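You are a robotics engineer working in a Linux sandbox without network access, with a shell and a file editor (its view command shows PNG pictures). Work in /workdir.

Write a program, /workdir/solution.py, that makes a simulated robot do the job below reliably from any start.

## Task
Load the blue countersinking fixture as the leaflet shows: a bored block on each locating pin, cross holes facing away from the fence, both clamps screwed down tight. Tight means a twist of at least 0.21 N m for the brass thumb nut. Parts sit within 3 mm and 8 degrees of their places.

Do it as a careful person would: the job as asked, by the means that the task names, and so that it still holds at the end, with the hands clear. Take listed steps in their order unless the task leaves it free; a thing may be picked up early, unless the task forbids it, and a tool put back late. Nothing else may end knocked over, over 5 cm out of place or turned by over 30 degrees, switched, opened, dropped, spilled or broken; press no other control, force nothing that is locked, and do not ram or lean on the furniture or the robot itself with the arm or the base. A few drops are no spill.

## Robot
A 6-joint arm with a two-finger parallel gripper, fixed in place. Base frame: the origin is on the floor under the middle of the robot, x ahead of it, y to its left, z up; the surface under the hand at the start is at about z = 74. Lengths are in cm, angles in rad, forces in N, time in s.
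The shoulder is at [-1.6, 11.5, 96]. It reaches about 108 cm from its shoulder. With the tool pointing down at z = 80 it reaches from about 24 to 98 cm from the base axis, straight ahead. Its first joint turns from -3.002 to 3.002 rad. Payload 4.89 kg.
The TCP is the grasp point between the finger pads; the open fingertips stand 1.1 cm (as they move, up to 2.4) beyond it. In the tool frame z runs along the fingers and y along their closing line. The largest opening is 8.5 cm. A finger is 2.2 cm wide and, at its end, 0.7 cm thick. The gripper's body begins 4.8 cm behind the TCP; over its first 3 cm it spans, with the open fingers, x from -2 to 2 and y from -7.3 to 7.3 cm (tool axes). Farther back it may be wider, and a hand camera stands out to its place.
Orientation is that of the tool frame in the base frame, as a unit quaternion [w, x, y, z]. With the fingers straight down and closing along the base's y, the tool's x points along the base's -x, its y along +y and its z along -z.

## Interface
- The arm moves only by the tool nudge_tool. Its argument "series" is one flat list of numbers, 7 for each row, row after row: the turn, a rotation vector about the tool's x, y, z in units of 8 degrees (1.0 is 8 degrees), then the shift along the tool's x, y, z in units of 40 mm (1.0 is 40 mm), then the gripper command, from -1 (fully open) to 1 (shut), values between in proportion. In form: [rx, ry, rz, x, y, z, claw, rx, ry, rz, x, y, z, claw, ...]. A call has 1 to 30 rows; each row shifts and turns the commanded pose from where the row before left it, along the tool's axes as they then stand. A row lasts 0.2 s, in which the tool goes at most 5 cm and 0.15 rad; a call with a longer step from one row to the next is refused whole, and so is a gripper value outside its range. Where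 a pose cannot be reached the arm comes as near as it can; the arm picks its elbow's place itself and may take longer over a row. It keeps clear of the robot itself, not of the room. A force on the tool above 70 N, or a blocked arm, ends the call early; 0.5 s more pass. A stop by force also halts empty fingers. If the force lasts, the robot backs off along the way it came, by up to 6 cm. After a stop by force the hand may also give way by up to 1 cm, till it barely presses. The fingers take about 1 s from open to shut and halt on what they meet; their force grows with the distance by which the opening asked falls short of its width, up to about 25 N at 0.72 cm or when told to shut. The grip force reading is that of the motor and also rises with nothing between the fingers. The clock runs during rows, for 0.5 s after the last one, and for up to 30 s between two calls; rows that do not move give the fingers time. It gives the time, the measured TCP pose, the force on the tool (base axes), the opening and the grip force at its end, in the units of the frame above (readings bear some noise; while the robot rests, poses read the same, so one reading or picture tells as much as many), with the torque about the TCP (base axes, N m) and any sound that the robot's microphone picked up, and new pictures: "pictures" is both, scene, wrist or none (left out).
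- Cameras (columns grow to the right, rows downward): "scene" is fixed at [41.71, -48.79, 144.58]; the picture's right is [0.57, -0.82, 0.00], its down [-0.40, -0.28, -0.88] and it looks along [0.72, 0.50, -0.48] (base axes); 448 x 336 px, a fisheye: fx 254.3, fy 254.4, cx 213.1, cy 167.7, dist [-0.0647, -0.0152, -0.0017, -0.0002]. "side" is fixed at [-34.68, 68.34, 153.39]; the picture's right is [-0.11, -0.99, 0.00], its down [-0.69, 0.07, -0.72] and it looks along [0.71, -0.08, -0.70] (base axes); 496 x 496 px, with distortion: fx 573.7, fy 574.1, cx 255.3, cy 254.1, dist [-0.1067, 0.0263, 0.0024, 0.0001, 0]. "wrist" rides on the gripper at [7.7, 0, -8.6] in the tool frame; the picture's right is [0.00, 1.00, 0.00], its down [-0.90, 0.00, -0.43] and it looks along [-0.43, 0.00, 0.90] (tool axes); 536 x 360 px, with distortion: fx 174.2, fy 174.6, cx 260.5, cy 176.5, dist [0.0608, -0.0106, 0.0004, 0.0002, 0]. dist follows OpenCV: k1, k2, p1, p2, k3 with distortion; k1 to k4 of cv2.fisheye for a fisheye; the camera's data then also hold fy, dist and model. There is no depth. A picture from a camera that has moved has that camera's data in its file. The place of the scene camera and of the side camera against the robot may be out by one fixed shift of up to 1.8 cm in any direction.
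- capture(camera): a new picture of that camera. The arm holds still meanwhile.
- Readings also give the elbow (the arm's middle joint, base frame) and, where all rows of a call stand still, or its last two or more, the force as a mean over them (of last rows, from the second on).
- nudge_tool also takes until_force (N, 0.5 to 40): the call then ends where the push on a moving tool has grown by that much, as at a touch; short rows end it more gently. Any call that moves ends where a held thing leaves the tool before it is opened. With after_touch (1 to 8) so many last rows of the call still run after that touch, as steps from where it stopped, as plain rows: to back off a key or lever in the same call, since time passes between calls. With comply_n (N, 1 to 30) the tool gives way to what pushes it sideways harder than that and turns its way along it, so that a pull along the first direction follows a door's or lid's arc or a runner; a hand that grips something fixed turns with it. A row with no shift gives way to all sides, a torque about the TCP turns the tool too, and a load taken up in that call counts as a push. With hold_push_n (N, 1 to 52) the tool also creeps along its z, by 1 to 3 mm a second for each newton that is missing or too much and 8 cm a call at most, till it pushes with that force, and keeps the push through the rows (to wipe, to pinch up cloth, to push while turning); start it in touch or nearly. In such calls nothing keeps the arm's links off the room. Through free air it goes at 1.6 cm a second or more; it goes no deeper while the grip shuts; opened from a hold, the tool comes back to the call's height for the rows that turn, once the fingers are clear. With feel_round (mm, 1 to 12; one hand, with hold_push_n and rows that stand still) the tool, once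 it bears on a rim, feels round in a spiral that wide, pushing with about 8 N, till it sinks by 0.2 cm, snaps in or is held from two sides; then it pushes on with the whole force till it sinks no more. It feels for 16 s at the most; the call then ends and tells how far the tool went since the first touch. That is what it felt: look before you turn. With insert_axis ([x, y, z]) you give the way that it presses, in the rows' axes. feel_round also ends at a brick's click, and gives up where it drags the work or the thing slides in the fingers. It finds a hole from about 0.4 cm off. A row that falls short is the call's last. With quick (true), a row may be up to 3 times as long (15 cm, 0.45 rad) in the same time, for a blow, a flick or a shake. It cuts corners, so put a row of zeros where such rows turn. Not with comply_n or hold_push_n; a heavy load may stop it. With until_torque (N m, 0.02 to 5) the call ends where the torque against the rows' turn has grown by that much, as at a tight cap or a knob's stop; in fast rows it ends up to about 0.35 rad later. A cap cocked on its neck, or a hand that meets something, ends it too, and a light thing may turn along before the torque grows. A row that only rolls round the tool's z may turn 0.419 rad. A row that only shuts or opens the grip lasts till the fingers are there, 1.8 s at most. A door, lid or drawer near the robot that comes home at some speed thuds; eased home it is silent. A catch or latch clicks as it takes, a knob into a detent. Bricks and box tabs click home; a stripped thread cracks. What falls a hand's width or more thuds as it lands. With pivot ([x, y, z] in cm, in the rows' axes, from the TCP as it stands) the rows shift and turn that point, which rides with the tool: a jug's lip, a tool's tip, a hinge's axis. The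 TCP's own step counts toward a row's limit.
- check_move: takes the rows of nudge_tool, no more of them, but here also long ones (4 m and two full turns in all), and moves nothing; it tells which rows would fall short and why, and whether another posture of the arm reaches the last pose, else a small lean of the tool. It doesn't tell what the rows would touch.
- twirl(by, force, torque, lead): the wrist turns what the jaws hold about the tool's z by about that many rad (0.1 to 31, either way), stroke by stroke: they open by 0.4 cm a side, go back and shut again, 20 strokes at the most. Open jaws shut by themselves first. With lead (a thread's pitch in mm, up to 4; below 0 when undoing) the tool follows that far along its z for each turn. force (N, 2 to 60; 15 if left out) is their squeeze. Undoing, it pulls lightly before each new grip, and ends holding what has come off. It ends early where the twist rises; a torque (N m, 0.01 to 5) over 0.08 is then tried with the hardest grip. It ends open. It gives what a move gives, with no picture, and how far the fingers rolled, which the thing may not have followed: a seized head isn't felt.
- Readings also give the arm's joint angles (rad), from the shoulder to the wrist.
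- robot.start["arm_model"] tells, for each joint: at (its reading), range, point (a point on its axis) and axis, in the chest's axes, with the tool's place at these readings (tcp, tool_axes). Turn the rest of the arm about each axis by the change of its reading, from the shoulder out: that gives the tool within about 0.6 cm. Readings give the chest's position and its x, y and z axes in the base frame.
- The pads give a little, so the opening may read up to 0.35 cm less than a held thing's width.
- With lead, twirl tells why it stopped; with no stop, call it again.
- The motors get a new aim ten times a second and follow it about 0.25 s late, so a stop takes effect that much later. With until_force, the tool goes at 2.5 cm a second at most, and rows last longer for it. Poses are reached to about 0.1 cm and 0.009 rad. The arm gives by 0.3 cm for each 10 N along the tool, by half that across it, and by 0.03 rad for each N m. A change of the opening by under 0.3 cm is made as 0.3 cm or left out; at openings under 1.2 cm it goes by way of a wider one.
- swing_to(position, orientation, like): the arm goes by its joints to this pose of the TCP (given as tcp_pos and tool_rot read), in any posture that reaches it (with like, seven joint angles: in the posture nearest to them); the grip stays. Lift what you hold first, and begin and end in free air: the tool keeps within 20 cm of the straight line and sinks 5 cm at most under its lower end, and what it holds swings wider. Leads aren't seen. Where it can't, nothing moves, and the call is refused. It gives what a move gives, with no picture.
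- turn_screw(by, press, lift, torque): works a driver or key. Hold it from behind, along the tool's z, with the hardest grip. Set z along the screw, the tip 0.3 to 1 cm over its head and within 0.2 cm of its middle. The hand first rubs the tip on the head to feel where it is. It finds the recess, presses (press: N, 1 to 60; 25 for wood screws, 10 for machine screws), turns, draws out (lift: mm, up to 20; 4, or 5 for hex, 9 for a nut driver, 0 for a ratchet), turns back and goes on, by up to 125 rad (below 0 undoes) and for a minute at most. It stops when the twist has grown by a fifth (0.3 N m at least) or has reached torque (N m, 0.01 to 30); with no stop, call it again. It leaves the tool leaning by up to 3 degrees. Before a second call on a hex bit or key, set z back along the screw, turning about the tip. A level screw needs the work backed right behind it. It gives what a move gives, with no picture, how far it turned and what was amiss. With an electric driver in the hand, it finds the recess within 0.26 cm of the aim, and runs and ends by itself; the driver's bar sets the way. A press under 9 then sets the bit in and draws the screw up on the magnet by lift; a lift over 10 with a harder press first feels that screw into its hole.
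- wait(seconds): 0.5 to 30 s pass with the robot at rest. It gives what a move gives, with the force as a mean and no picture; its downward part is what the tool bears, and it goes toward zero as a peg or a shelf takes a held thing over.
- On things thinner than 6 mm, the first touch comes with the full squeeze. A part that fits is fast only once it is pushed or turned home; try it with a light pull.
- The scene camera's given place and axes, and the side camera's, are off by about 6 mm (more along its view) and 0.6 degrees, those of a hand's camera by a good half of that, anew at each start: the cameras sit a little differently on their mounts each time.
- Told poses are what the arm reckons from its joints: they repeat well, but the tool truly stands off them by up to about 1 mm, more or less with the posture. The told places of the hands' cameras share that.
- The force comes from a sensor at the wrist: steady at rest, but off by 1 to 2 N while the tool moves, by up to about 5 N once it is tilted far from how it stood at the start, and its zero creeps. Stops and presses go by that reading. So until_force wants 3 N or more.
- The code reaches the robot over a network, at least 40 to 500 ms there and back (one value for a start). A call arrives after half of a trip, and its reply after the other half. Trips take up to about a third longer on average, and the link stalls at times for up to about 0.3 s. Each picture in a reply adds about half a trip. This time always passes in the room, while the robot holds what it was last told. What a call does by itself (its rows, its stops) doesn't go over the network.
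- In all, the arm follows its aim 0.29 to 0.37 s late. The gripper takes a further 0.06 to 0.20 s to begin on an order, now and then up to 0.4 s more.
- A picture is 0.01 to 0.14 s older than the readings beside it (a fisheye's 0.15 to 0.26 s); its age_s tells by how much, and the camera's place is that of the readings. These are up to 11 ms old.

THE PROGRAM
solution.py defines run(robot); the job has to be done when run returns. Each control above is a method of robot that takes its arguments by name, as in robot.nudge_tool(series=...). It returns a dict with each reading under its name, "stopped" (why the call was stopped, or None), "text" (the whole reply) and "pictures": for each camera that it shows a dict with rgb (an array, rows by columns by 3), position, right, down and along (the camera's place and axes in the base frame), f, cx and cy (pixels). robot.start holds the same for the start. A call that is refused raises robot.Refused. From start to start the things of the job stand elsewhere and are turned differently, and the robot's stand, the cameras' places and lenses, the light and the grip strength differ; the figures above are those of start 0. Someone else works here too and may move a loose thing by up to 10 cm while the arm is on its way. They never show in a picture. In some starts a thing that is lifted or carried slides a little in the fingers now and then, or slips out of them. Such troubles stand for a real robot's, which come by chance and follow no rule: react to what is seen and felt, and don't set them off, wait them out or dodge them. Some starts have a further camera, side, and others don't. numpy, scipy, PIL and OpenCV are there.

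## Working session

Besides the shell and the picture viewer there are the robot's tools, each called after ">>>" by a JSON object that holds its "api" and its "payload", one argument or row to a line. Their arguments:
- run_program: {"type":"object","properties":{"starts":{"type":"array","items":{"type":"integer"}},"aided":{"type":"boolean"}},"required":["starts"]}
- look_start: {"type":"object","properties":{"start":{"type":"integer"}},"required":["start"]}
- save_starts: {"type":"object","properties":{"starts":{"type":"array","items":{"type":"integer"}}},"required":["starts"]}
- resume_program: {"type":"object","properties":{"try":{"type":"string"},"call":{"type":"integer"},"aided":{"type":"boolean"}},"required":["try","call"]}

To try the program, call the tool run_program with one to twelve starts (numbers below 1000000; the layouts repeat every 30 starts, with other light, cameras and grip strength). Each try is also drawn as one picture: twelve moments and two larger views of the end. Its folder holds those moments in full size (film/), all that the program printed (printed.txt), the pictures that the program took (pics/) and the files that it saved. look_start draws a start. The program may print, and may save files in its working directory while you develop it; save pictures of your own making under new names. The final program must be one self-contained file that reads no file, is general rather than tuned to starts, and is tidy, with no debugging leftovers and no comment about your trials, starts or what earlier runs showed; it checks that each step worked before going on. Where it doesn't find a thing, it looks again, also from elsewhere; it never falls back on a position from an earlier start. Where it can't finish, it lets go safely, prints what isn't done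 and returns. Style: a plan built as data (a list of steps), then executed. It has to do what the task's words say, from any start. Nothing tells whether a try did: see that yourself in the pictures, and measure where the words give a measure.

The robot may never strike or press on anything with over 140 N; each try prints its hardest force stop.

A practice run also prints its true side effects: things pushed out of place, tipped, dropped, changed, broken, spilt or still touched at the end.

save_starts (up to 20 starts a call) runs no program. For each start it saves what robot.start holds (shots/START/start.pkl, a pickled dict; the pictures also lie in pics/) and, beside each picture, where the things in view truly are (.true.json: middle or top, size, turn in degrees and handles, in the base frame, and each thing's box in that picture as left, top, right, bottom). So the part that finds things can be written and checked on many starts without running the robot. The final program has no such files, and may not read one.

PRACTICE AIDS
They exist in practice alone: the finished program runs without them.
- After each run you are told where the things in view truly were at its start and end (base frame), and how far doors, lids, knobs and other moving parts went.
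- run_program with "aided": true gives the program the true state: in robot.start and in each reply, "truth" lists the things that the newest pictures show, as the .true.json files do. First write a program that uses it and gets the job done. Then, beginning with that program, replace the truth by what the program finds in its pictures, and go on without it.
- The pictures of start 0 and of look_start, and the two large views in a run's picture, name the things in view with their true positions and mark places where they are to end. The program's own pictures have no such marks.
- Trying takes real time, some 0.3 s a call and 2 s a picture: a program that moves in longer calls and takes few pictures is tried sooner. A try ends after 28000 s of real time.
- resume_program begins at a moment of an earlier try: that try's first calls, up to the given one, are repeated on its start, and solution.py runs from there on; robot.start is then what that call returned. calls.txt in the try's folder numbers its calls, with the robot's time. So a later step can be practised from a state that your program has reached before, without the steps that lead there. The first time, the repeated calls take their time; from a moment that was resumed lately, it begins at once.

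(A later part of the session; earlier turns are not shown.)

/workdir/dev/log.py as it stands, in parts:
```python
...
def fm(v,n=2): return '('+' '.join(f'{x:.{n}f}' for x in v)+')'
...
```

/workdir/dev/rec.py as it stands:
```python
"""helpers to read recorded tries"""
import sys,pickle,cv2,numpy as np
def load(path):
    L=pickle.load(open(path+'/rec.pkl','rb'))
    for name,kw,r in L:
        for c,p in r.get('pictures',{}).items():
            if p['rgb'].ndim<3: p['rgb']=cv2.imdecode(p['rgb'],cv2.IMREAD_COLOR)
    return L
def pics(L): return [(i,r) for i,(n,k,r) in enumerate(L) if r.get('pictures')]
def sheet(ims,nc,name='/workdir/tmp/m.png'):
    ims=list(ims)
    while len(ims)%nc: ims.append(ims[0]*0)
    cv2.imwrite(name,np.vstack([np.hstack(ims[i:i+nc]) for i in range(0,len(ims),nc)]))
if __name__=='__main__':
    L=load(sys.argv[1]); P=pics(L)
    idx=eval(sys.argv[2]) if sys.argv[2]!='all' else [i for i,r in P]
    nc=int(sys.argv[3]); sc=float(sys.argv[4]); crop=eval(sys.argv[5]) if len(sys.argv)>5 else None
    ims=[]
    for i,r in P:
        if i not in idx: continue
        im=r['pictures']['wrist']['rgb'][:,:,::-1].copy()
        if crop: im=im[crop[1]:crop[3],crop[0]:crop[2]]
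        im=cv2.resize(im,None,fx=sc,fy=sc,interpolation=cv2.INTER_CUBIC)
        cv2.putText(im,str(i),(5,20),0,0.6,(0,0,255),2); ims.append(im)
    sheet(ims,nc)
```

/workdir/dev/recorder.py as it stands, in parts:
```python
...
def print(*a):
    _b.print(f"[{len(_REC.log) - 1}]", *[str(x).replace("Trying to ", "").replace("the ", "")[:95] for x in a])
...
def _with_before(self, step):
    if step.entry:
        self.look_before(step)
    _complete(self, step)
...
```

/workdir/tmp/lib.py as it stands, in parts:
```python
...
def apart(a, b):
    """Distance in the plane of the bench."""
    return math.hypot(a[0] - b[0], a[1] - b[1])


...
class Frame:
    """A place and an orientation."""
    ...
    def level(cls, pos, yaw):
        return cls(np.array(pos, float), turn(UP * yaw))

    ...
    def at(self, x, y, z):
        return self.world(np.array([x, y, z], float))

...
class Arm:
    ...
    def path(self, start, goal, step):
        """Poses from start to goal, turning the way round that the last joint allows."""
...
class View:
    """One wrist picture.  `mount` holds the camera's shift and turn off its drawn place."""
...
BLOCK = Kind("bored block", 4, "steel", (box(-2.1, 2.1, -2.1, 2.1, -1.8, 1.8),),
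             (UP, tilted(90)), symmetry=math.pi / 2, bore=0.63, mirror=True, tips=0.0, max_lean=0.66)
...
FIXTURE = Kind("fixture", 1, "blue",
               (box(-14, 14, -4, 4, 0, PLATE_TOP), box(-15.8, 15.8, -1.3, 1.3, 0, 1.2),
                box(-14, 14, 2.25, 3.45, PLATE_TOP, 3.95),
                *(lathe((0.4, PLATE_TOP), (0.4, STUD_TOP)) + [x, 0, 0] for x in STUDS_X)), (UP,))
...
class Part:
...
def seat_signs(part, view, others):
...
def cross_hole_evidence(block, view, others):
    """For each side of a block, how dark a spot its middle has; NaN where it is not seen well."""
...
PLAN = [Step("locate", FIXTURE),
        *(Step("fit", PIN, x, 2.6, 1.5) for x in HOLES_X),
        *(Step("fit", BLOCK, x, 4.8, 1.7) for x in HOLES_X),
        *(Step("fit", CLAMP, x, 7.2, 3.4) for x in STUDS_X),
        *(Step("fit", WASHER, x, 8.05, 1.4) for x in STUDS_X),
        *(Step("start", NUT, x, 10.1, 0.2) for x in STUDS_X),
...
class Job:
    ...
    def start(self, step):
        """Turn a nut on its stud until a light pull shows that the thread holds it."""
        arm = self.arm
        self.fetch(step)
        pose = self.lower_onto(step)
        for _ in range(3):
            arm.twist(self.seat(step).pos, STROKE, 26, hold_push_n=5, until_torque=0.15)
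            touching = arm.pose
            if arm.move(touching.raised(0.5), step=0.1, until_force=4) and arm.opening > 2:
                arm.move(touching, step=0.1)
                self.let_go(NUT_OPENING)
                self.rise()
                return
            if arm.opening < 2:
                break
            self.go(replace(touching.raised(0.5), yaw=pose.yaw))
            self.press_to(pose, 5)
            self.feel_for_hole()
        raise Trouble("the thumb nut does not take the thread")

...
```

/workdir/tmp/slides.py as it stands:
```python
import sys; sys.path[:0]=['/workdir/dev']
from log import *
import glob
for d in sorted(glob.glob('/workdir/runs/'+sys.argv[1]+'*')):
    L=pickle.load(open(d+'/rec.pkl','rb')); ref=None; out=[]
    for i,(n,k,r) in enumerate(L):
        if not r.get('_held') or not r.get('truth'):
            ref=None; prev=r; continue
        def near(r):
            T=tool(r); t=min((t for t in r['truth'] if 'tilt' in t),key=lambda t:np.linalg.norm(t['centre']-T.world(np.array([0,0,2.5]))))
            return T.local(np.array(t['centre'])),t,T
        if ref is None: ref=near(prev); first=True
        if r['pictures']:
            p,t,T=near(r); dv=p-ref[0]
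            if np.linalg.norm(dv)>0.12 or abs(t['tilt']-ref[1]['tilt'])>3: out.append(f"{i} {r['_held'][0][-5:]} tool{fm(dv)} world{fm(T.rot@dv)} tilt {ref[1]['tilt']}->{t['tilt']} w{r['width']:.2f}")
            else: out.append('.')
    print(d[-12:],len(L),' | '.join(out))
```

>>> {"api": "run_program", "payload": {
  "starts": [13,14,15,16,17,18,20,21,22,24,25,28],
  "aided": true
}}

```text
start 13: the program ran to its end; ended at 835 s after 264 calls; force stops 0; side effects: none; picture: runs/013_start13/film.png
truly, at the start (base frame, cm): locating pin middle [7.3, 88.8, 76.0], turned 144.0 degrees; bored steel block middle [29.0, 47.2, 75.8], turned -43.0 degrees; locating pin middle [41.3, 50.2, 76.0], turned -38.0 degrees; bored steel block middle [13.2, 85.2, 75.8], turned -105.0 degrees; locating pin middle [33.5, 84.0, 76.0], turned 166.0 degrees; bored steel block middle [36.0, 77.9, 75.8], turned 42.0 degrees; locating pin middle [49.7, 67.1, 76.0], turned 178.0 degrees; bored steel block middle [20.1, 76.9, 75.8], turned 68.0 degrees; bridge clamp middle [48.7, 45.9, 75.0], turned 113.0 degrees; thick washer middle [55.0, 54.8, 74.2], turned -56.0 degrees; bridge clamp middle [39.9, 43.0, 75.0], turned 172.0 degrees; thick washer middle [39.6, 35.0, 74.2], turned 114.0 degrees; brass thumb nut middle [39.6, 55.1, 74.8], turned -35.0 degrees; brass thumb nut middle [46.0, 71.9, 74.8], turned -137.0 degrees; locating pin stand middle [27.4, 58.5, 75.0], turned -45.0 degrees
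truly, at the end (base frame, cm): locating pin middle [43.7, 59.8, 76.7], turned 142.0 degrees; bored steel block middle [33.5, 70.0, 78.8], turned -45.0 degrees; locating pin middle [33.5, 70.0, 76.7], turned 22.0 degrees; bored steel block middle [28.7, 74.8, 78.8], turned -45.0 degrees; locating pin middle [38.9, 64.6, 76.7], turned 60.0 degrees; bored steel block middle [43.7, 59.8, 78.8], turned -45.0 degrees; locating pin middle [28.7, 74.8, 76.7], turned 118.0 degrees; bored steel block middle [38.9, 64.6, 78.8], turned -45.0 degrees; bridge clamp middle [31.1, 72.3, 80.8], turned 135.0 degrees; thick washer middle [41.3, 62.3, 82.0], turned -105.0 degrees; bridge clamp middle [41.3, 62.2, 80.8], turned 135.0 degrees; thick washer middle [31.1, 72.4, 82.0], turned -174.0 degrees; brass thumb nut middle [41.3, 62.2, 83.1], turned 82.0 degrees; brass thumb nut middle [31.1, 72.4, 83.1], turned -19.0 degrees; locating pin stand middle [27.4, 58.5, 75.0], turned -45.0 degrees; fixture leaflet middle [54.1, 85.3, 87.3], turned -45.0 degrees
cpu 27

start 14: the program ran to its end; ended at 516 s after 155 calls; force stops 0; side effects: none; picture: runs/013_start14/film.png
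truly, at the start (base frame, cm): locating pin middle [38.2, 49.7, 76.0], turned 154.0 degrees; bored steel block middle [30.7, 83.3, 75.8], turned -77.0 degrees; locating pin middle [34.9, 58.0, 76.0], turned 82.0 degrees; bored steel block middle [10.7, 94.1, 75.8], turned -13.0 degrees; locating pin middle [32.2, 47.3, 76.0], turned -65.0 degrees; bored steel block middle [9.4, 74.2, 75.8], turned 69.0 degrees; locating pin middle [24.9, 68.0, 76.0], turned -95.0 degrees; bored steel block middle [3.5, 69.9, 75.8], turned 111.0 degrees; bridge clamp middle [40.6, 72.3, 75.0], turned -155.0 degrees; thick washer middle [18.8, 54.7, 74.2], turned 107.0 degrees; bridge clamp middle [50.3, 64.8, 75.0], turned 163.0 degrees; thick washer middle [34.9, 37.3, 74.2], turned 9.0 degrees; brass thumb nut middle [46.8, 54.2, 74.8], turned -70.0 degrees; brass thumb nut middle [37.9, 80.6, 74.8], turned -131.0 degrees; steel axle middle [67.7, 16.1, 78.4], turned -45.0 degrees; steel axle middle [70.5, 13.2, 78.4], turned -45.0 degrees
truly, at the end (base frame, cm): locating pin middle [30.0, 73.6, 76.7], turned -148.0 degrees; bored steel block middle [30.7, 83.3, 75.8], turned -77.0 degrees; locating pin middle [35.4, 68.2, 76.7], turned 20.0 degrees; bored steel block middle [10.7, 94.1, 75.8], turned -13.0 degrees; locating pin middle [25.2, 78.3, 76.7], turned -125.0 degrees; bored steel block middle [9.4, 74.2, 75.8], turned 69.0 degrees; locating pin middle [23.3, 70.3, 75.2], turned -170.0 degrees; bored steel block middle [3.5, 69.9, 75.8], turned 111.0 degrees; bridge clamp middle [40.6, 72.3, 75.0], turned -155.0 degrees; thick washer middle [18.8, 54.7, 74.2], turned 107.0 degrees; bridge clamp middle [50.3, 64.8, 75.0], turned 163.0 degrees; thick washer middle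 [34.9, 37.3, 74.2], turned 9.0 degrees; brass thumb nut middle [46.8, 54.2, 74.8], turned -70.0 degrees; brass thumb nut middle [37.9, 80.6, 74.8], turned -131.0 degrees; locating pin stand middle [23.8, 62.0, 75.0], turned -45.0 degrees; black air plug middle [4.3, 98.5, 74.7], turned 135.0 degrees
[50] fit locating pin at +10.6 cm: hand cannot get at locating pin
[59] fit locating pin at +10.6 cm: hand cannot get at locating pin
[68] fit locating pin at +10.6 cm: hand cannot get at locating pin
[85] fit locating pin at +10.6 cm: hand cannot get at locating pin
[102] fit locating pin at +10.6 cm: hand cannot get at locating pin
[119] fit locating pin at +10.6 cm: hand cannot get at locating pin
[136] fit locating pin at +10.6 cm: hand cannot get at locating pin
[153] fit locating pin at +10.6 cm: hand cannot get at locating pin
[153] Stopped: could not fit locating pin at +10.6 cm. Not done: fit locating pin at +10.6 cm; fit bo
cpu 84

start 15: the program ran to its end; ended at 880 s after 298 calls; force stops 0; side effects: none; picture: runs/013_start15/film.png
truly, at the start (base frame, cm): locating pin middle [53.2, 75.3, 76.0], turned 24.0 degrees; bored steel block middle [41.6, 86.7, 75.8], turned 135.0 degrees; locating pin middle [26.8, 64.6, 76.0], turned 105.0 degrees; bored steel block middle [47.6, 79.2, 75.8], turned -39.0 degrees; locating pin middle [29.0, 87.4, 76.0], turned 113.0 degrees; bored steel block middle [21.9, 80.0, 75.8], turned 75.0 degrees; locating pin middle [68.7, 55.8, 76.0], turned 173.0 degrees; bored steel block middle [48.4, 50.4, 75.8], turned -67.0 degrees; bridge clamp middle [59.1, 56.8, 75.0], turned 126.0 degrees; thick washer middle [50.4, 41.0, 74.2], turned 103.0 degrees; bridge clamp middle [60.9, 66.5,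 75.0], turned -39.0 degrees; thick washer middle [60.1, 39.8, 74.2], turned 27.0 degrees; brass thumb nut middle [35.0, 53.2, 74.8], turned -142.0 degrees; brass thumb nut middle [48.4, 61.1, 74.8], turned -131.0 degrees; locating pin stand middle [38.0, 62.0, 75.0], turned -45.0 degrees
truly, at the end (base frame, cm): locating pin middle [54.3, 63.4, 76.7], turned 79.0 degrees; bored steel block middle [49.5, 68.2, 78.8], turned -45.0 degrees; locating pin middle [39.3, 78.3, 76.7], turned 30.0 degrees; bored steel block middle [54.3, 63.4, 78.8], turned -45.0 degrees; locating pin middle [49.5, 68.2, 76.7], turned 35.0 degrees; bored steel block middle [39.3, 78.3, 78.8], turned -45.0 degrees; locating pin middle [44.1, 73.5, 76.7], turned -113.0 degrees; bored steel block middle [44.1, 73.6, 78.8], turned -45.0 degrees; bridge clamp middle [41.7, 76.0, 80.8], turned -45.0 degrees; thick washer middle [41.7, 75.9, 82.0], turned 179.0 degrees; bridge clamp middle [51.9, 65.9, 80.8], turned -45.0 degrees; thick washer middle [51.9, 65.8, 82.0], turned -18.0 degrees; brass thumb nut middle [41.7, 75.9, 83.1], turned -24.0 degrees; brass thumb nut middle [51.9, 65.8, 83.1], turned -28.0 degrees; locating pin stand middle [38.0, 62.0, 75.0], turned -45.0 degrees; fixture leaflet middle [65.7, 86.9, 87.3], turned -43.0 degrees
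cpu 42

start 16: the program ran to its end; ended at 563 s after 159 calls; force stops 0; side effects: none; picture: runs/013_start16/film.png
truly, at the start (base frame, cm): locating pin middle [32.4, 63.4, 76.0], turned 62.0 degrees; bored steel block middle [39.9, 77.8, 75.8], turned 29.0 degrees; locating pin middle [44.1, 48.2, 76.0], turned -57.0 degrees; bored steel block middle [18.4, 55.2, 75.8], turned -37.0 degrees; locating pin middle [54.3, 60.5, 76.0], turned -149.0 degrees; bored steel block middle [20.3, 73.8, 75.8], turned 174.0 degrees; locating pin middle [37.3, 45.0, 76.0], turned -119.0 degrees; bored steel block middle [25.9, 89.7, 75.8], turned 53.0 degrees; bridge clamp middle [70.9, 56.0, 75.0], turned 135.0 degrees; thick washer middle [60.3, 49.7, 74.2], turned -13.0 degrees; bridge clamp middle [48.7, 64.4, 75.0], turned -71.0 degrees; thick washer middle [32.2, 38.2, 74.2], turned 75.0 degrees; brass thumb nut middle [52.7, 52.0, 74.9], turned 105.0 degrees; brass thumb nut middle [48.1, 73.0, 74.8], turned -61.0 degrees; locating pin stand middle [30.9, 54.9, 75.0], turned -45.0 degrees
truly, at the end (base frame, cm): locating pin middle [42.4, 61.1, 76.7], turned -14.0 degrees; bored steel block middle [39.9, 77.8, 75.8], turned 29.0 degrees; locating pin middle [44.3, 51.0, 75.2], turned 11.0 degrees; bored steel block middle [18.4, 55.2, 75.8], turned -37.0 degrees; locating pin middle [32.3, 71.3, 76.7], turned 153.0 degrees; bored steel block middle [20.3, 73.8, 75.8], turned 174.0 degrees; locating pin middle [37.1, 66.5, 76.7], turned -61.0 degrees; bored steel block middle [25.9, 89.7, 75.8], turned 53.0 degrees; bridge clamp middle [70.9, 56.0, 75.0], turned 135.0 degrees; thick washer middle [60.3, 49.7, 74.2], turned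 -13.0 degrees; bridge clamp middle [48.7, 64.4, 75.0], turned -71.0 degrees; thick washer middle [32.2, 38.2, 74.2], turned 75.0 degrees; brass thumb nut middle [52.7, 52.0, 74.9], turned 105.0 degrees; brass thumb nut middle [48.1, 73.0, 74.8], turned -61.0 degrees; locating pin stand middle [30.9, 54.9, 75.0], turned -45.0 degrees; black air plug middle [11.3, 91.4, 74.7], turned 135.0 degrees
[54] fit locating pin at +10.6 cm: arm was stopped: stopped in row 4: held thing left tool; commande
[63] fit locating pin at +10.6 cm: hand cannot get at locating pin
[72] fit locating pin at +10.6 cm: hand cannot get at locating pin
[89] fit locating pin at +10.6 cm: hand cannot get at locating pin
[106] fit locating pin at +10.6 cm: hand cannot get at locating pin
[123] fit locating pin at +10.6 cm: hand cannot get at locating pin
[140] fit locating pin at +10.6 cm: hand cannot get at locating pin
[157] fit locating pin at +10.6 cm: hand cannot get at locating pin
[157] Stopped: could not fit locating pin at +10.6 cm. Not done: fit locating pin at +10.6 cm; fit bo
cpu 87

start 17: the program ran to its end; ended at 915 s after 294 calls; force stops 0; side effects: none; picture: runs/013_start17/film.png
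truly, at the start (base frame, cm): locating pin middle [17.4, 77.6, 76.0], turned -176.0 degrees; bored steel block middle [13.7, 72.0, 75.8], turned 12.0 degrees; locating pin middle [33.3, 83.1, 76.0], turned 51.0 degrees; bored steel block middle [39.9, 77.7, 75.8], turned 82.0 degrees; locating pin middle [38.2, 45.3, 76.0], turned 53.0 degrees; bored steel block middle [19.4, 86.2, 75.8], turned -27.0 degrees; locating pin middle [20.5, 56.0, 76.0], turned 103.0 degrees; bored steel block middle [0.7, 77.5, 75.8], turned -8.0 degrees; bridge clamp middle [43.3, 49.5, 75.0], turned 60.0 degrees; thick washer middle [36.0, 57.9, 74.2], turned -125.0 degrees; bridge clamp middle [28.2, 48.1, 75.0], turned -41.0 degrees; thick washer middle [48.1, 71.0, 74.2], turned 60.0 degrees; brass thumb nut middle [50.2, 56.3, 74.8], turned -148.0 degrees; brass thumb nut middle [39.3, 37.5, 74.8], turned 54.0 degrees; locating pin stand middle [27.4, 58.5, 75.0], turned -45.0 degrees
truly, at the end (base frame, cm): locating pin middle [28.7, 74.8, 76.7], turned 89.0 degrees; bored steel block middle [43.7, 59.9, 78.8], turned -45.0 degrees; locating pin middle [43.7, 59.8, 76.7], turned 59.0 degrees; bored steel block middle [38.9, 64.6, 78.8], turned -45.0 degrees; locating pin middle [38.9, 64.7, 76.7], turned -33.0 degrees; bored steel block middle [33.5, 70.1, 78.8], turned -45.0 degrees; locating pin middle [33.5, 70.0, 76.7], turned 150.0 degrees; bored steel block middle [28.7, 74.8, 78.8], turned -45.0 degrees; bridge clamp middle [41.2, 62.2, 80.8], turned 135.0 degrees; thick washer middle [41.3, 62.3, 82.0], turned -78.0 degrees; bridge clamp middle [31.2, 72.4, 80.8], turned -44.0 degrees; thick washer middle [31.2, 72.4, 82.0], turned 75.0 degrees; brass thumb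 nut middle [41.3, 62.2, 83.1], turned 28.0 degrees; brass thumb nut middle [31.1, 72.4, 83.1], turned -164.0 degrees; locating pin stand middle [27.4, 58.5, 75.0], turned -45.0 degrees; fixture leaflet middle [55.2, 85.4, 87.3], turned -46.0 degrees
[34] fit locating pin at -3.8 cm: arm was stopped: stopped in row 6: held thing left tool; commanded
[57] fit locating pin at +3.8 cm: arm was stopped: stopped in row 7: held thing left tool; commanded
cpu 43

start 18: the program ran to its end; ended at 633 s after 171 calls; force stops 0; side effects: none; picture: runs/013_start18/film.png
truly, at the start (base frame, cm): locating pin middle [44.6, 57.4, 76.0], turned 70.0 degrees; bored steel block middle [25.3, 92.1, 75.8], turned 116.0 degrees; locating pin middle [45.2, 48.6, 76.0], turned -168.0 degrees; bored steel block middle [20.8, 70.2, 75.8], turned -38.0 degrees; locating pin middle [43.7, 80.0, 76.0], turned -142.0 degrees; bored steel block middle [33.5, 50.5, 75.8], turned 138.0 degrees; locating pin middle [63.1, 53.6, 76.0], turned 157.0 degrees; bored steel block middle [26.4, 78.0, 75.8], turned 137.0 degrees; bridge clamp middle [49.3, 70.8, 75.0], turned -134.0 degrees; thick washer middle [42.3, 38.0, 74.2], turned -15.0 degrees; bridge clamp middle [52.5, 53.3, 75.0], turned -129.0 degrees; thick washer middle [50.8, 39.2, 74.2], turned 89.0 degrees; brass thumb nut middle [68.1, 51.2, 74.8], turned -49.0 degrees; brass thumb nut middle [64.7, 60.0, 74.8], turned -39.0 degrees; steel axle middle [78.3, 12.5, 78.4], turned -45.0 degrees; steel axle middle [81.1, 9.7, 78.4], turned -45.0 degrees
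truly, at the end (base frame, cm): locating pin middle [36.5, 66.7, 75.2], turned 48.0 degrees; bored steel block middle [25.3, 92.1, 75.8], turned 116.0 degrees; locating pin middle [46.0, 64.6, 76.7], turned 144.0 degrees; bored steel block middle [20.8, 70.2, 75.8], turned -38.0 degrees; locating pin middle [40.6, 70.0, 76.7], turned -100.0 degrees; bored steel block middle [33.5, 50.5, 75.8], turned 138.0 degrees; locating pin middle [35.8, 74.8, 76.7], turned 114.0 degrees; bored steel block middle [26.4, 78.0, 75.8], turned 137.0 degrees; bridge clamp middle [49.3, 70.8, 75.0], turned -134.0 degrees; thick washer middle [42.3, 38.0, 74.2], turned -15.0 degrees; bridge clamp middle [52.5, 53.3, 75.0], turned -129.0 degrees; thick washer middle [50.8, 39.2, 74.2], turned 89.0 degrees; brass thumb nut middle [68.1, 51.2, 74.8], turned -49.0 degrees; brass thumb nut middle [64.7, 60.0, 74.8], turned -39.0 degrees; locating pin stand middle [34.4, 58.5, 75.0], turned -45.0 degrees; black air plug middle [14.9, 94.9, 74.7], turned 135.0 degrees
[25] fit locating pin at -10.6 cm: arm was stopped: stopped in row 5: held thing left tool; commande
[66] fit locating pin at +10.6 cm: hand cannot get at locating pin
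[75] fit locating pin at +10.6 cm: hand cannot get at locating pin
[84] fit locating pin at +10.6 cm: hand cannot get at locating pin
[101] fit locating pin at +10.6 cm: hand cannot get at locating pin
[118] fit locating pin at +10.6 cm: hand cannot get at locating pin
[135] fit locating pin at +10.6 cm: hand cannot get at locating pin
[152] fit locating pin at +10.6 cm: hand cannot get at locating pin
[169] fit locating pin at +10.6 cm: hand cannot get at locating pin
[169] Stopped: could not fit locating pin at +10.6 cm. Not done: fit locating pin at +10.6 cm; fit bo
cpu 98

start 20: the program ran to its end; ended at 804 s after 249 calls; force stops 0; side effects: none; picture: runs/013_start20/film.png
truly, at the start (base frame, cm): locating pin middle [65.2, 29.4, 76.0], turned -128.0 degrees; bored steel block middle [65.2, 48.1, 75.8], turned -125.0 degrees; locating pin middle [51.0, 25.8, 76.0], turned 111.0 degrees; bored steel block middle [61.4, 15.8, 75.8], turned -21.0 degrees; locating pin middle [60.9, 6.9, 76.0], turned 38.0 degrees; bored steel block middle [53.2, 62.8, 75.8], turned -60.0 degrees; locating pin middle [84.9, 35.0, 76.0], turned 86.0 degrees; bored steel block middle [82.9, 52.4, 75.8], turned -153.0 degrees; bridge clamp middle [84.7, 20.9, 75.0], turned -101.0 degrees; thick washer middle [75.9, 16.6, 74.2], turned -132.0 degrees; bridge clamp middle [85.9, 8.2, 75.0], turned 10.0 degrees; thick washer middle [52.7, 17.4, 74.2], turned 125.0 degrees; brass thumb nut middle [82.3, 27.6, 74.8], turned 24.0 degrees; brass thumb nut middle [50.9, 4.3, 74.8], turned 35.0 degrees; locating pin stand middle [60.7, 32.0, 75.0], turned -90.0 degrees; steel axle middle [59.2, -31.5, 78.4], turned -90.0 degrees
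truly, at the end (base frame, cm): locating pin middle [73.2, 28.2, 76.7], turned 156.0 degrees; bored steel block middle [73.2, 28.2, 78.8], turned -90.0 degrees; locating pin middle [73.2, 42.6, 76.7], turned 37.0 degrees; bored steel block middle [73.2, 35.8, 78.8], turned -90.0 degrees; locating pin middle [73.2, 21.4, 76.7], turned 83.0 degrees; bored steel block middle [73.3, 42.6, 78.8], turned -90.0 degrees; locating pin middle [73.2, 35.8, 76.7], turned 129.0 degrees; bored steel block middle [73.2, 21.4, 78.8], turned -90.0 degrees; bridge clamp middle [73.2, 24.8, 80.8], turned -90.0 degrees; bridge clamp middle [73.2, 39.2, 80.8], turned 90.0 degrees; thick washer middle [73.2, 39.2, 82.0], turned 141.0 degrees; brass thumb nut middle [82.3, 27.6, 74.8], turned 24.0 degrees; brass thumb nut middle [50.9, 4.3, 74.8], turned 35.0 degrees; locating pin stand middle [60.7, 32.0, 75.0], turned -90.0 degrees; black air plug middle [72.6, 71.6, 74.7], turned 90.0 degrees; black air line middle [60.6, 74.0, 74.3]
[144] fit washer at +7.2 cm: hand cannot get at washer
[153] fit washer at +7.2 cm: hand cannot get at washer
[162] fit washer at +7.2 cm: hand cannot get at washer
[179] fit washer at +7.2 cm: hand cannot get at washer
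[196] fit washer at +7.2 cm: hand cannot get at washer
[213] fit washer at +7.2 cm: hand cannot get at washer
[230] fit washer at +7.2 cm: hand cannot get at washer
[247] fit washer at +7.2 cm: hand cannot get at washer
[247] Stopped: could not fit washer at +7.2 cm. Not done: fit washer at +7.2 cm; start thumb nut at -
cpu 44

start 21: the program ran to its end; ended at 958 s after 324 calls; force stops 0; side effects: none; picture: runs/013_start21/film.png
truly, at the start (base frame, cm): locating pin middle [29.4, 91.8, 76.0], turned -116.0 degrees; bored steel block middle [37.0, 92.7, 75.8], turned 136.0 degrees; locating pin middle [23.7, 72.3, 76.0], turned 123.0 degrees; bored steel block middle [22.5, 80.0, 75.8], turned 116.0 degrees; locating pin middle [32.3, 74.3, 76.0], turned 100.0 degrees; bored steel block middle [24.8, 64.8, 75.8], turned -48.0 degrees; locating pin middle [59.6, 69.8, 76.0], turned -176.0 degrees; bored steel block middle [30.1, 59.2, 75.8], turned -122.0 degrees; bridge clamp middle [40.3, 48.2, 75.0], turned 71.0 degrees; thick washer middle [66.3, 60.6, 74.2], turned -14.0 degrees; bridge clamp middle [56.1, 56.0, 75.0], turned -49.0 degrees; thick washer middle [68.9, 68.5, 74.2], turned 70.0 degrees; brass thumb nut middle [45.7, 60.1, 74.8], turned 149.0 degrees; brass thumb nut middle [56.1, 48.4, 74.8], turned 114.0 degrees; steel axle middle [78.3, 19.6, 78.4], turned -45.0 degrees
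truly, at the end (base frame, cm): locating pin middle [50.8, 66.9, 76.7], turned -56.0 degrees; bored steel block middle [50.8, 67.0, 78.8], turned -45.0 degrees; locating pin middle [46.0, 71.7, 76.7], turned 61.0 degrees; bored steel block middle [35.8, 81.9, 78.8], turned -45.0 degrees; locating pin middle [35.8, 81.9, 76.7], turned 55.0 degrees; bored steel block middle [46.0, 71.7, 78.8], turned -45.0 degrees; locating pin middle [40.6, 77.1, 76.7], turned -132.0 degrees; bored steel block middle [40.6, 77.1, 78.8], turned -45.0 degrees; bridge clamp middle [48.4, 69.3, 80.8], turned 135.0 degrees; thick washer middle [38.2, 79.5, 82.0], turned 15.0 degrees; bridge clamp middle [38.3, 79.5, 80.8], turned -45.0 degrees; thick washer middle [48.3, 69.3, 82.0], turned 101.0 degrees; brass thumb nut middle [48.4, 69.3, 83.1], turned -72.0 degrees; brass thumb nut middle [38.2, 79.5, 83.1], turned -85.0 degrees; locating pin stand middle [34.4, 65.5, 75.0], turned -45.0 degrees; fixture leaflet middle [57.8, 95.7, 87.3], turned -47.0 degrees
[77] fit bored block at -3.8 cm: arm was stopped: stopped in row 6: held thing left tool; commanded 
[164] fit washer at -7.2 cm: arm was stopped: stopped in row 4: held thing left tool; commanded pose 
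[186] fit washer at +7.2 cm: washer was not gripped
cpu 44

start 22: the program ran to its end; ended at 971 s after 293 calls; force stops 0; side effects: none; picture: runs/013_start22/film.png
truly, at the start (base frame, cm): locating pin middle [41.9, 85.2, 76.0], turned -130.0 degrees; bored steel block middle [4.1, 80.0, 75.8], turned -11.0 degrees; locating pin middle [52.5, 71.1, 76.0], turned -164.0 degrees; bored steel block middle [18.4, 92.6, 75.8], turned -4.0 degrees; locating pin middle [46.0, 72.7, 76.0], turned -179.0 degrees; bored steel block middle [21.9, 61.6, 75.8], turned 131.0 degrees; locating pin middle [37.2, 51.8, 76.0], turned 131.0 degrees; bored steel block middle [9.1, 72.5, 75.8], turned 81.0 degrees; bridge clamp middle [34.8, 44.7, 75.0], turned 46.0 degrees; thick washer middle [49.9, 77.4, 74.2], turned -120.0 degrees; bridge clamp middle [48.4, 58.7, 75.0], turned -45.0 degrees; thick washer middle [44.8, 54.8, 74.2], turned 158.0 degrees; brass thumb nut middle [41.7, 46.6, 74.8], turned -161.0 degrees; brass thumb nut middle [28.4, 52.9, 74.8], turned 99.0 degrees; steel axle middle [71.2, 19.6, 78.4], turned -45.0 degrees; steel axle middle [74.0, 16.8, 78.4], turned -45.0 degrees
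truly, at the end (base frame, cm): locating pin middle [38.9, 71.7, 76.7], turned 153.0 degrees; bored steel block middle [28.7, 81.8, 78.8], turned -46.0 degrees; locating pin middle [33.5, 77.1, 76.7], turned -104.0 degrees; bored steel block middle [43.7, 66.9, 78.8], turned -45.0 degrees; locating pin middle [43.7, 66.9, 76.7], turned -34.0 degrees; bored steel block middle [38.9, 71.7, 78.8], turned -45.0 degrees; locating pin middle [28.7, 81.9, 76.7], turned 70.0 degrees; bored steel block middle [33.5, 77.1, 78.8], turned -45.0 degrees; bridge clamp middle [31.1, 79.4, 80.8], turned 135.0 degrees; thick washer middle [41.3, 69.2, 82.0], turned -180.0 degrees; bridge clamp middle [41.3, 69.2, 80.8], turned 135.0 degrees; thick washer middle [31.1, 79.5, 82.0], turned 167.0 degrees; brass thumb nut middle [31.1, 79.5, 83.1], turned -22.0 degrees; brass thumb nut middle [41.3, 69.3, 83.1], turned -145.0 degrees; locating pin stand middle [27.4, 65.5, 75.0], turned -45.0 degrees; fixture leaflet middle [50.1, 97.1, 87.3], turned -45.0 degrees
[65] fit bored block at -10.6 cm: arm was stopped: stopped in row 5: held thing left tool; commanded
cpu 41

start 24: the program ran to its end; ended at 939 s after 290 calls; force stops 0; side effects: none; picture: runs/013_start24/film.png
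truly, at the start (base frame, cm): locating pin middle [56.2, 62.8, 76.0], turned 21.0 degrees; bored steel block middle [19.0, 70.0, 75.8], turned 132.0 degrees; locating pin middle [51.9, 63.7, 75.2], turned -48.0 degrees; bored steel block middle [9.1, 79.4, 75.8], turned 79.0 degrees; locating pin middle [37.1, 40.8, 76.0], turned 33.0 degrees; bored steel block middle [8.3, 69.1, 75.8], turned -121.0 degrees; locating pin middle [38.8, 78.1, 76.0], turned 46.0 degrees; bored steel block middle [27.7, 78.5, 75.8], turned 57.0 degrees; bridge clamp middle [62.1, 51.0, 75.0], turned -51.0 degrees; thick washer middle [47.8, 70.9, 74.2], turned 96.0 degrees; bridge clamp middle [51.5, 47.6, 75.0], turned 12.0 degrees; thick washer middle [34.7, 35.4, 74.2], turned -111.0 degrees; brass thumb nut middle [42.0, 36.4, 74.8], turned 151.0 degrees; brass thumb nut middle [47.5, 43.2, 74.8], turned 33.0 degrees; locating pin stand middle [30.9, 54.9, 75.0], turned -45.0 degrees
truly, at the end (base frame, cm): locating pin middle [32.3, 71.3, 76.7], turned -40.0 degrees; bored steel block middle [42.4, 61.1, 78.8], turned -44.0 degrees; locating pin middle [47.3, 56.3, 76.7], turned -56.0 degrees; bored steel block middle [32.3, 71.3, 78.8], turned -45.0 degrees; locating pin middle [42.4, 61.1, 76.7], turned -13.0 degrees; bored steel block middle [37.1, 66.5, 78.8], turned -45.0 degrees; locating pin middle [37.1, 66.5, 76.7], turned 106.0 degrees; bored steel block middle [47.3, 56.3, 78.8], turned -45.0 degrees; bridge clamp middle [34.7, 68.9, 80.8], turned -45.0 degrees; thick washer middle [44.9, 58.7, 82.0], turned 95.0 degrees; bridge clamp middle [44.9, 58.7, 80.8], turned -45.0 degrees; thick washer middle [34.7, 68.8, 82.0], turned -83.0 degrees; brass thumb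 nut middle [34.6, 68.9, 83.1], turned -71.0 degrees; brass thumb nut middle [44.8, 58.7, 83.1], turned 165.0 degrees; locating pin stand middle [30.9, 54.9, 75.0], turned -45.0 degrees; fixture leaflet middle [57.7, 81.7, 87.3], turned -45.0 degrees
cpu 41

start 25: the program ran to its end; ended at 750 s after 264 calls; force stops 0; side effects: none; picture: runs/013_start25/film.png
truly, at the start (base frame, cm): locating pin middle [42.8, 37.2, 76.0], turned 115.0 degrees; bored steel block middle [19.4, 61.9, 75.8], turned 122.0 degrees; locating pin middle [30.5, 46.8, 76.0], turned -172.0 degrees; bored steel block middle [27.8, 84.0, 75.8], turned -21.0 degrees; locating pin middle [44.3, 43.9, 76.0], turned -164.0 degrees; bored steel block middle [8.6, 69.0, 75.8], turned -109.0 degrees; locating pin middle [33.2, 40.0, 76.0], turned -178.0 degrees; bored steel block middle [35.8, 80.0, 75.8], turned 53.0 degrees; bridge clamp middle [44.1, 69.1, 75.0], turned 65.0 degrees; thick washer middle [51.0, 49.9, 74.2], turned -119.0 degrees; bridge clamp middle [51.3, 37.2, 75.0], turned -108.0 degrees; thick washer middle [25.8, 50.1, 74.2], turned -22.0 degrees; brass thumb nut middle [58.7, 47.6, 74.8], turned 44.0 degrees; brass thumb nut middle [49.9, 61.9, 74.8], turned 107.0 degrees; locating pin stand middle [30.9, 54.9, 75.0], turned -45.0 degrees
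truly, at the end (base frame, cm): locating pin middle [32.2, 71.3, 76.7], turned 68.0 degrees; bored steel block middle [47.2, 56.3, 78.8], turned -45.0 degrees; locating pin middle [37.1, 66.5, 76.7], turned -111.0 degrees; bored steel block middle [32.2, 71.3, 78.8], turned -45.0 degrees; locating pin middle [42.4, 61.1, 76.7], turned 152.0 degrees; bored steel block middle [37.1, 66.5, 78.8], turned -45.0 degrees; locating pin middle [47.2, 56.3, 76.7], turned -119.0 degrees; bored steel block middle [42.5, 61.0, 78.8], turned -45.0 degrees; bridge clamp middle [44.9, 58.7, 80.8], turned 135.0 degrees; thick washer middle [44.9, 58.7, 82.0], turned 119.0 degrees; bridge clamp middle [34.7, 68.8, 80.8], turned -45.0 degrees; thick washer middle [34.7, 68.8, 82.0], turned 24.0 degrees; brass thumb nut middle [34.6, 68.9, 83.1], turned -180.0 degrees; brass thumb nut middle [44.8, 58.7, 83.1], turned -142.0 degrees; locating pin stand middle [30.9, 54.9, 75.0], turned -45.0 degrees; fixture leaflet middle [57.7, 81.3, 87.3], turned -44.0 degrees
cpu 26

start 28: the program ran to its end; ended at 747 s after 261 calls; force stops 0; side effects: none; picture: runs/013_start28/film.png
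truly, at the start (base frame, cm): locating pin middle [23.7, 63.6, 76.0], turned 44.0 degrees; bored steel block middle [7.2, 86.6, 75.8], turned 63.0 degrees; locating pin middle [41.5, 65.0, 76.0], turned -17.0 degrees; bored steel block middle [34.2, 74.9, 75.8], turned 100.0 degrees; locating pin middle [5.5, 69.7, 76.0], turned -24.0 degrees; bored steel block middle [5.0, 79.1, 75.8], turned 58.0 degrees; locating pin middle [24.1, 85.4, 76.0], turned -17.0 degrees; bored steel block middle [-1.9, 84.7, 75.8], turned 110.0 degrees; bridge clamp middle [0.0, 74.1, 75.0], turned -14.0 degrees; thick washer middle [33.6, 50.7, 74.2], turned 116.0 degrees; bridge clamp middle [3.3, 64.2, 75.0], turned 50.0 degrees; thick washer middle [30.4, 39.4, 74.2], turned -12.0 degrees; brass thumb nut middle [39.2, 48.3, 74.8], turned 27.0 degrees; brass thumb nut middle [43.1, 59.6, 74.8], turned 123.0 degrees
truly, at the end (base frame, cm): locating pin middle [22.9, 73.5, 76.7], turned 92.0 degrees; bored steel block middle [18.2, 78.3, 78.8], turned -44.0 degrees; locating pin middle [28.3, 68.1, 76.7], turned -76.0 degrees; bored steel block middle [33.1, 63.3, 78.8], turned -45.0 degrees; locating pin middle [18.1, 78.3, 76.7], turned -116.0 degrees; bored steel block middle [28.3, 68.1, 78.8], turned -44.0 degrees; locating pin middle [33.1, 63.3, 76.7], turned 73.0 degrees; bored steel block middle [22.9, 73.6, 78.8], turned -45.0 degrees; bridge clamp middle [20.5, 75.9, 80.8], turned -45.0 degrees; thick washer middle [30.7, 65.7, 82.0], turned 86.0 degrees; bridge clamp middle [30.7, 65.7, 80.8], turned -45.0 degrees; thick washer middle [20.5, 75.9, 82.0], turned 55.0 degrees; brass thumb nut middle [20.5, 75.9, 83.1], turned 167.0 degrees; brass thumb nut middle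 [30.7, 65.8, 83.1], turned -126.0 degrees; locating pin stand middle [16.8, 62.0, 75.0], turned -45.0 degrees; fixture leaflet middle [43.5, 88.8, 87.3], turned -45.0 degrees
cpu 27
```

```bash
cd /workdir; cat > tmp/tight.py <<'EOF'
import sys,glob; sys.path[:0]=['/workdir/dev']
from log import *
for d in sorted(glob.glob('/workdir/runs/'+sys.argv[1]+'*')):
    L=pickle.load(open(d+'/rec.pkl','rb')); out=[]
    for i,(n,k,r) in enumerate(L):
        if 'until_torque' in k and r['_stack'][-1]=='tighten':
            st=r['stopped'] or ''
            if st or k['until_torque']>0.2: out.append(f"{'T' if k['until_torque']>0.2 else 'r'}{st.split(':')[0].replace('stopped in row ','@')} {r['torque'][2]-L[i-1][2]['torque'][2]:.2f}")
            else: out.append('.')
    if out: print(d[-3:],' '.join(out))
EOF
python3 tmp/tight.py 013; cat > tmp/sits.py <<'EOF'
import sys,glob; sys.path[:0]=['/workdir/dev']
from log import *
from rec import *
res={}
for d in sorted(glob.glob('/workdir/runs/'+sys.argv[1]+'*')):
    L=load(d)
    for i,(n,k,r) in enumerate(L):
        S=r.get('_stack',[])
        if r['pictures'] and ('inspect' in S or 'look_before' in S):
            f=Frame.level(*r['_fix']); j=[str(s) for s in PLAN].index(r['_step']); st=PLAN[j]
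            things=[Part(FIXTURE,f)]+[Part(s.kind,Frame(f.at(s.x,0,s.z),f.rot)) for s in PLAN[1:j] if (s.kind,s.x)!=(st.kind,st.x)]
            part=Part(st.kind,Frame(f.at(st.x,0,st.z),f.rot)); v=View(r,r['_mount'])
            there=any(np.linalg.norm(t['centre']-part.pos)<0.55 and t['name'][-3:]==st.kind.name[-3:] for t in r['truth'])
            sg=seat_signs(part,v,things)
            ch=cross_hole_evidence(part,v,things)[3] if st.kind is BLOCK else 0
            res.setdefault((st.action,st.kind.name,there),[]).append((*sg,ch))
for k,a in res.items():
    a=np.array(a); print(k,len(a),'min',fm(a.min(0)),'max',fm(a.max(0)))
EOF
python3 tmp/sits.py 013; python3 tmp/slides.py 013 | sed 's/\. | //g; s/tool([^)]*) //g' | cut -c1-420
```

```text
t13 . . . . . . r@6 -0.10 T@22 -0.05 . . . . . . r@6 -0.12 T@13 0.03
t15 . . . . . . r@6 -0.09 T@22 -0.09 . . . . . . r@6 -0.12 T@18 -0.09
t17 . . . . . . r@5 -0.04 T 0.00 T@3 0.00 . . . . . . r@6 -0.07 T@25 -0.03
t21 . . . . . . r@6 -0.06 T@26 0.00 . . . . . . r@6 -0.12 T@12 -0.01
t22 . . . . . . r@6 -0.03 T@19 -0.02 . . . . . . r@6 -0.06 T@20 0.03
t24 . . . . . . r@6 -0.07 T@15 -0.04 . . . . . . r@6 -0.08 T@22 -0.03
t25 . . . . . . r@6 -0.16 T@26 -0.06 . . . . . . r@6 -0.17 T@16 -0.08
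t28 . . . . . . r@6 -0.06 T@24 -0.08 . . . . . . r@6 -0.14 T@13 0.04
('fit', 'locating pin', False) 72 min (0.07 0.00 -0.30 0.00) max (0.27 0.00 0.33 0.00)
('fit', 'locating pin', True) 45 min (0.64 0.63 -0.01 0.00) max (0.92 0.70 0.16 0.00)
('fit', 'bored block', False) 38 min (0.04 0.32 -0.18 -0.00) max (0.33 0.54 0.28 0.31)
('fit', 'bored block', True) 36 min (0.55 0.87 -0.13 0.36) max (0.95 0.94 0.02 0.92)
('fit', 'clamp', False) 18 min (0.10 0.07 -0.15 0.00) max (0.32 0.17 0.15 0.00)
('fit', 'clamp', True) 18 min (0.68 0.89 -0.12 0.00) max (0.90 0.94 0.02 0.00)
('fit', 'washer', False) 27 min (0.14 0.00 -0.29 0.00) max (0.30 0.03 -0.03 0.00)
('fit', 'washer', True) 17 min (0.66 0.89 -0.04 0.00) max (0.89 0.97 0.05 0.00)
('start', 'thumb nut', False) 16 min (0.12 0.00 -0.18 0.00) max (0.35 0.00 0.08 0.00)
('start', 'thumb nut', True) 16 min (0.67 0.66 -0.12 0.00) max (0.89 0.73 -0.06 0.00)
('tighten', 'thumb nut', True) 16 min (0.71 0.68 -0.07 0.00) max (0.87 0.77 0.00 0.00)
/013_start13 265 24 g pin world(-0.07 -0.13 0.01) tilt 1->1 w1.26 | 44 g pin world(-0.21 -0.09 -0.02) tilt 1->1 w1.26 | 68 block world(-0.10 0.12 0.01) tilt 0->0 w4.22 | 91 block world(-0.12 -0.03 0.04) tilt 0->0 w4.22 | 101 block world(-0.19 0.02 0.04) tilt 0->0 w4.22 | 121 clamp world(-0.13 0.01 -0.03) tilt 0->0 w4.40 | 141 asher world(-0.14 -0.12 -0.10) tilt 0->0 w2.48 | 151 b nut world(-0.21 0.07 -0.13) tilt 0->0
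/013_start14 156 .
/013_start15 299 175 asher world(-0.07 -0.09 -0.07) tilt 0->0 w2.48 | .
/013_start16 160 54 g pin world(-0.16 1.88 -8.01) tilt 0->115 w0.00
/013_start17 295 34 g pin world(-4.62 -4.68 -9.50) tilt 1->0 w0.00 | 57 g pin world(4.95 -0.43 -11.20) tilt 0->0 w0.00 | 70 g pin world(0.05 0.02 -0.03) tilt 64->2 w1.25 | 80 g pin world(0.03 0.07 -0.02) tilt 63->1 w1.25 | 124 block world(0.05 -0.00 -0.23) tilt 0->0 w4.20 | .
/013_start18 172 25 g pin world(1.04 -9.61 -11.70) tilt 1->0 w0.00 | .
/013_start20 250 .
/013_start21 325 77 block world(-2.67 -1.04 -11.24) tilt 0->0 w1.07 | 164 asher world(-0.09 -0.02 -11.25) tilt 0->0 w0.00 | .
/013_start22 294 65 block world(-4.02 -0.09 -6.65) tilt 0->0 w0.00 | 160 asher world(0.01 -0.07 -0.10) tilt 0->0 w2.45 | .
/013_start24 291 82 g pin world(-0.10 0.05 -0.02) tilt 63->1 w1.23 | .
/013_start25 265 75 block world(0.03 0.11 0.05) tilt 0->0 w4.21 | 98 block world(-0.15 0.08 0.01) tilt 0->0 w4.21 | 138 asher world(-0.10 -0.06 -0.06) tilt 0->0 w2.39 | 151 b nut world(-0.11 0.06 -0.00) tilt 0->0 w2.92 | 164 b nut world(-0.13 0.06 -0.01) tilt 0->0 w2.99
/013_start28 262 75 block world(0.09 0.09 0.03) tilt 0->1 w4.21 | .
```

```bash
cd /workdir && python3 - <<'EOF'
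import sys; sys.path[:0]=['/workdir/dev']
from log import *
L=pickle.load(open('runs/013_start17/rec.pkl','rb'))
idx=[i for i,(n,k,r) in enumerate(L) if 'until_torque' in k and r['_stack'][-1]=='tighten']
for i in idx[4:10]:
    r=L[i][2]; t=min((t for t in r['truth'] if 'nut' in t['name']),key=lambda t:apart(t['centre'],r['tcp_pos']))
    print(i,'pre',fm(L[i-1][2]['torque']),fm(L[i-1][2]['force'],0),'post',fm(r['torque']),fm(r['force'],0),r['finger_force'],t['yaw'],t['centre'][2],(r['stopped'] or '')[:140])
print([t for t in L[-1][2]['truth'] if 'nut' in t['name']][0])
print(L[idx[8]][2]['text'][:700])
for s in (13,15,17,21,22,24,25,28):
    L=pickle.load(open(f'runs/013_start{s}/rec.pkl','rb'))
    idx=[i for i,(n,k,r) in enumerate(L) if 'until_torque' in k and r['_stack'][-1] in('tighten','start')]
    tot={}
    for i in idx:
        a,b=[min((t for t in L[j][2]['truth'] if 'nut' in t['name']),key=lambda t:apart(t['centre'],L[i][2]['tcp_pos'])) for j in (i-1,i)]
        tot.setdefault(L[i][2]['_step'][-7:],[]).append((a['yaw']-b['yaw'])%360)
    print(s,L[idx[-1]][2]['finger_force'],{k:[int(x) for x in v] for k,v in tot.items()})
EOF
```

```text
224 pre (0.02 -0.11 0.01) (-1 0 -0) post (-0.03 0.00 0.03) (-1 0 -0) 26.6 -111.0 83.3 
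229 pre (0.07 0.00 -0.02) (0 -1 1) post (0.03 -0.07 -0.01) (-0 -0 -2) 26.9 -48.0 83.2 
234 pre (-0.08 -0.09 0.00) (-1 1 0) post (0.03 -0.02 -0.04) (-0 0 -0) 26.8 -125.0 83.1 stopped in row 5: the torque grew by the amount asked; the commanded pose is now the measured one
239 pre (0.01 -0.05 0.03) (-0 -0 0) post (0.01 -0.06 0.03) (-0 0 0) 26.5 -160.0 83.1 
244 pre (0.00 0.02 0.05) (-0 -0 1) post (-0.04 0.03 0.05) (0 0 0) 26.7 -164.0 83.1 stopped in row 3: the torque grew by the amount asked; the commanded pose is now the measured one
254 pre (-0.01 -0.07 0.03) (0 -2 1) post (0.08 -0.07 0.05) (0 -0 -2) 26.9 -168.0 83.7 
{'name': 'brass thumb nut', 'centre': [41.3, 62.2, 83.1], 'size': [3.0, 3.0, 1.7], 'yaw': 28.0, 'tilt': 0, 'foot_top_z': [82.3, 84.0]}
t: 776.7
tcp_pos: [31.1, 72.41, 85.31]
tool_rot: [0.001, 0.974, 0.228, -0.001]
force: [0.3, 0.3, 0.0]
torque: [-0.04, 0.03, 0.05]
width: 2.95
finger_force: 26.7
joint angles: [1.061, 0.784, 0.0, 1.223, 2.005, 1.573, -2.539]
elbow: [19.99, 26.51, 126.11]
joints allow a turn about the tool's z of: [5.585, -0.524]
chest position: [-0.01, 0.02, 96.0]
chest axes: [[1.0, 0.0, 0.0], [0.0, 1.0, 0.0], [0.0, 0.0, 1.0]]
stopped in row 3: the torque grew by the amount asked; the commanded pose is now the measured one
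13 29.1 {'-7.2 cm': [299, 298, 298, 298, 298, 298, 297, 87, 27], '+7.2 cm': [298, 298, 298, 300, 300, 301, 300, 88, 19]}
15 39.8 {'-7.2 cm': [298, 299, 298, 298, 298, 298, 298, 84, 28], '+7.2 cm': [298, 298, 298, 298, 298, 298, 298, 94, 28]}
17 26.5 {'-7.2 cm': [298, 298, 297, 297, 298, 297, 297, 77, 35, 4], '+7.2 cm': [298, 298, 298, 298, 298, 297, 298, 76, 40]}
21 24.1 {'-7.2 cm': [298, 299, 298, 298, 297, 298, 298, 73, 41], '+7.2 cm': [298, 296, 297, 298, 298, 300, 299, 92, 18]}
22 44.0 {'-7.2 cm': [296, 298, 298, 298, 297, 297, 297, 84, 30], '+7.2 cm': [298, 298, 298, 297, 298, 298, 298, 84, 31]}
24 41.7 {'-7.2 cm': [298, 298, 298, 297, 298, 298, 298, 86, 24], '+7.2 cm': [298, 297, 297, 298, 298, 298, 298, 80, 33]}
25 26.8 {'-7.2 cm': [297, 298, 299, 298, 299, 298, 298, 96, 17], '+7.2 cm': [298, 297, 295, 297, 298, 299, 298, 100, 19]}
28 20.8 {'-7.2 cm': [298, 298, 298, 298, 298, 298, 298, 82, 28], '+7.2 cm': [298, 297, 298, 298, 298, 298, 298, 96, 15]}
```

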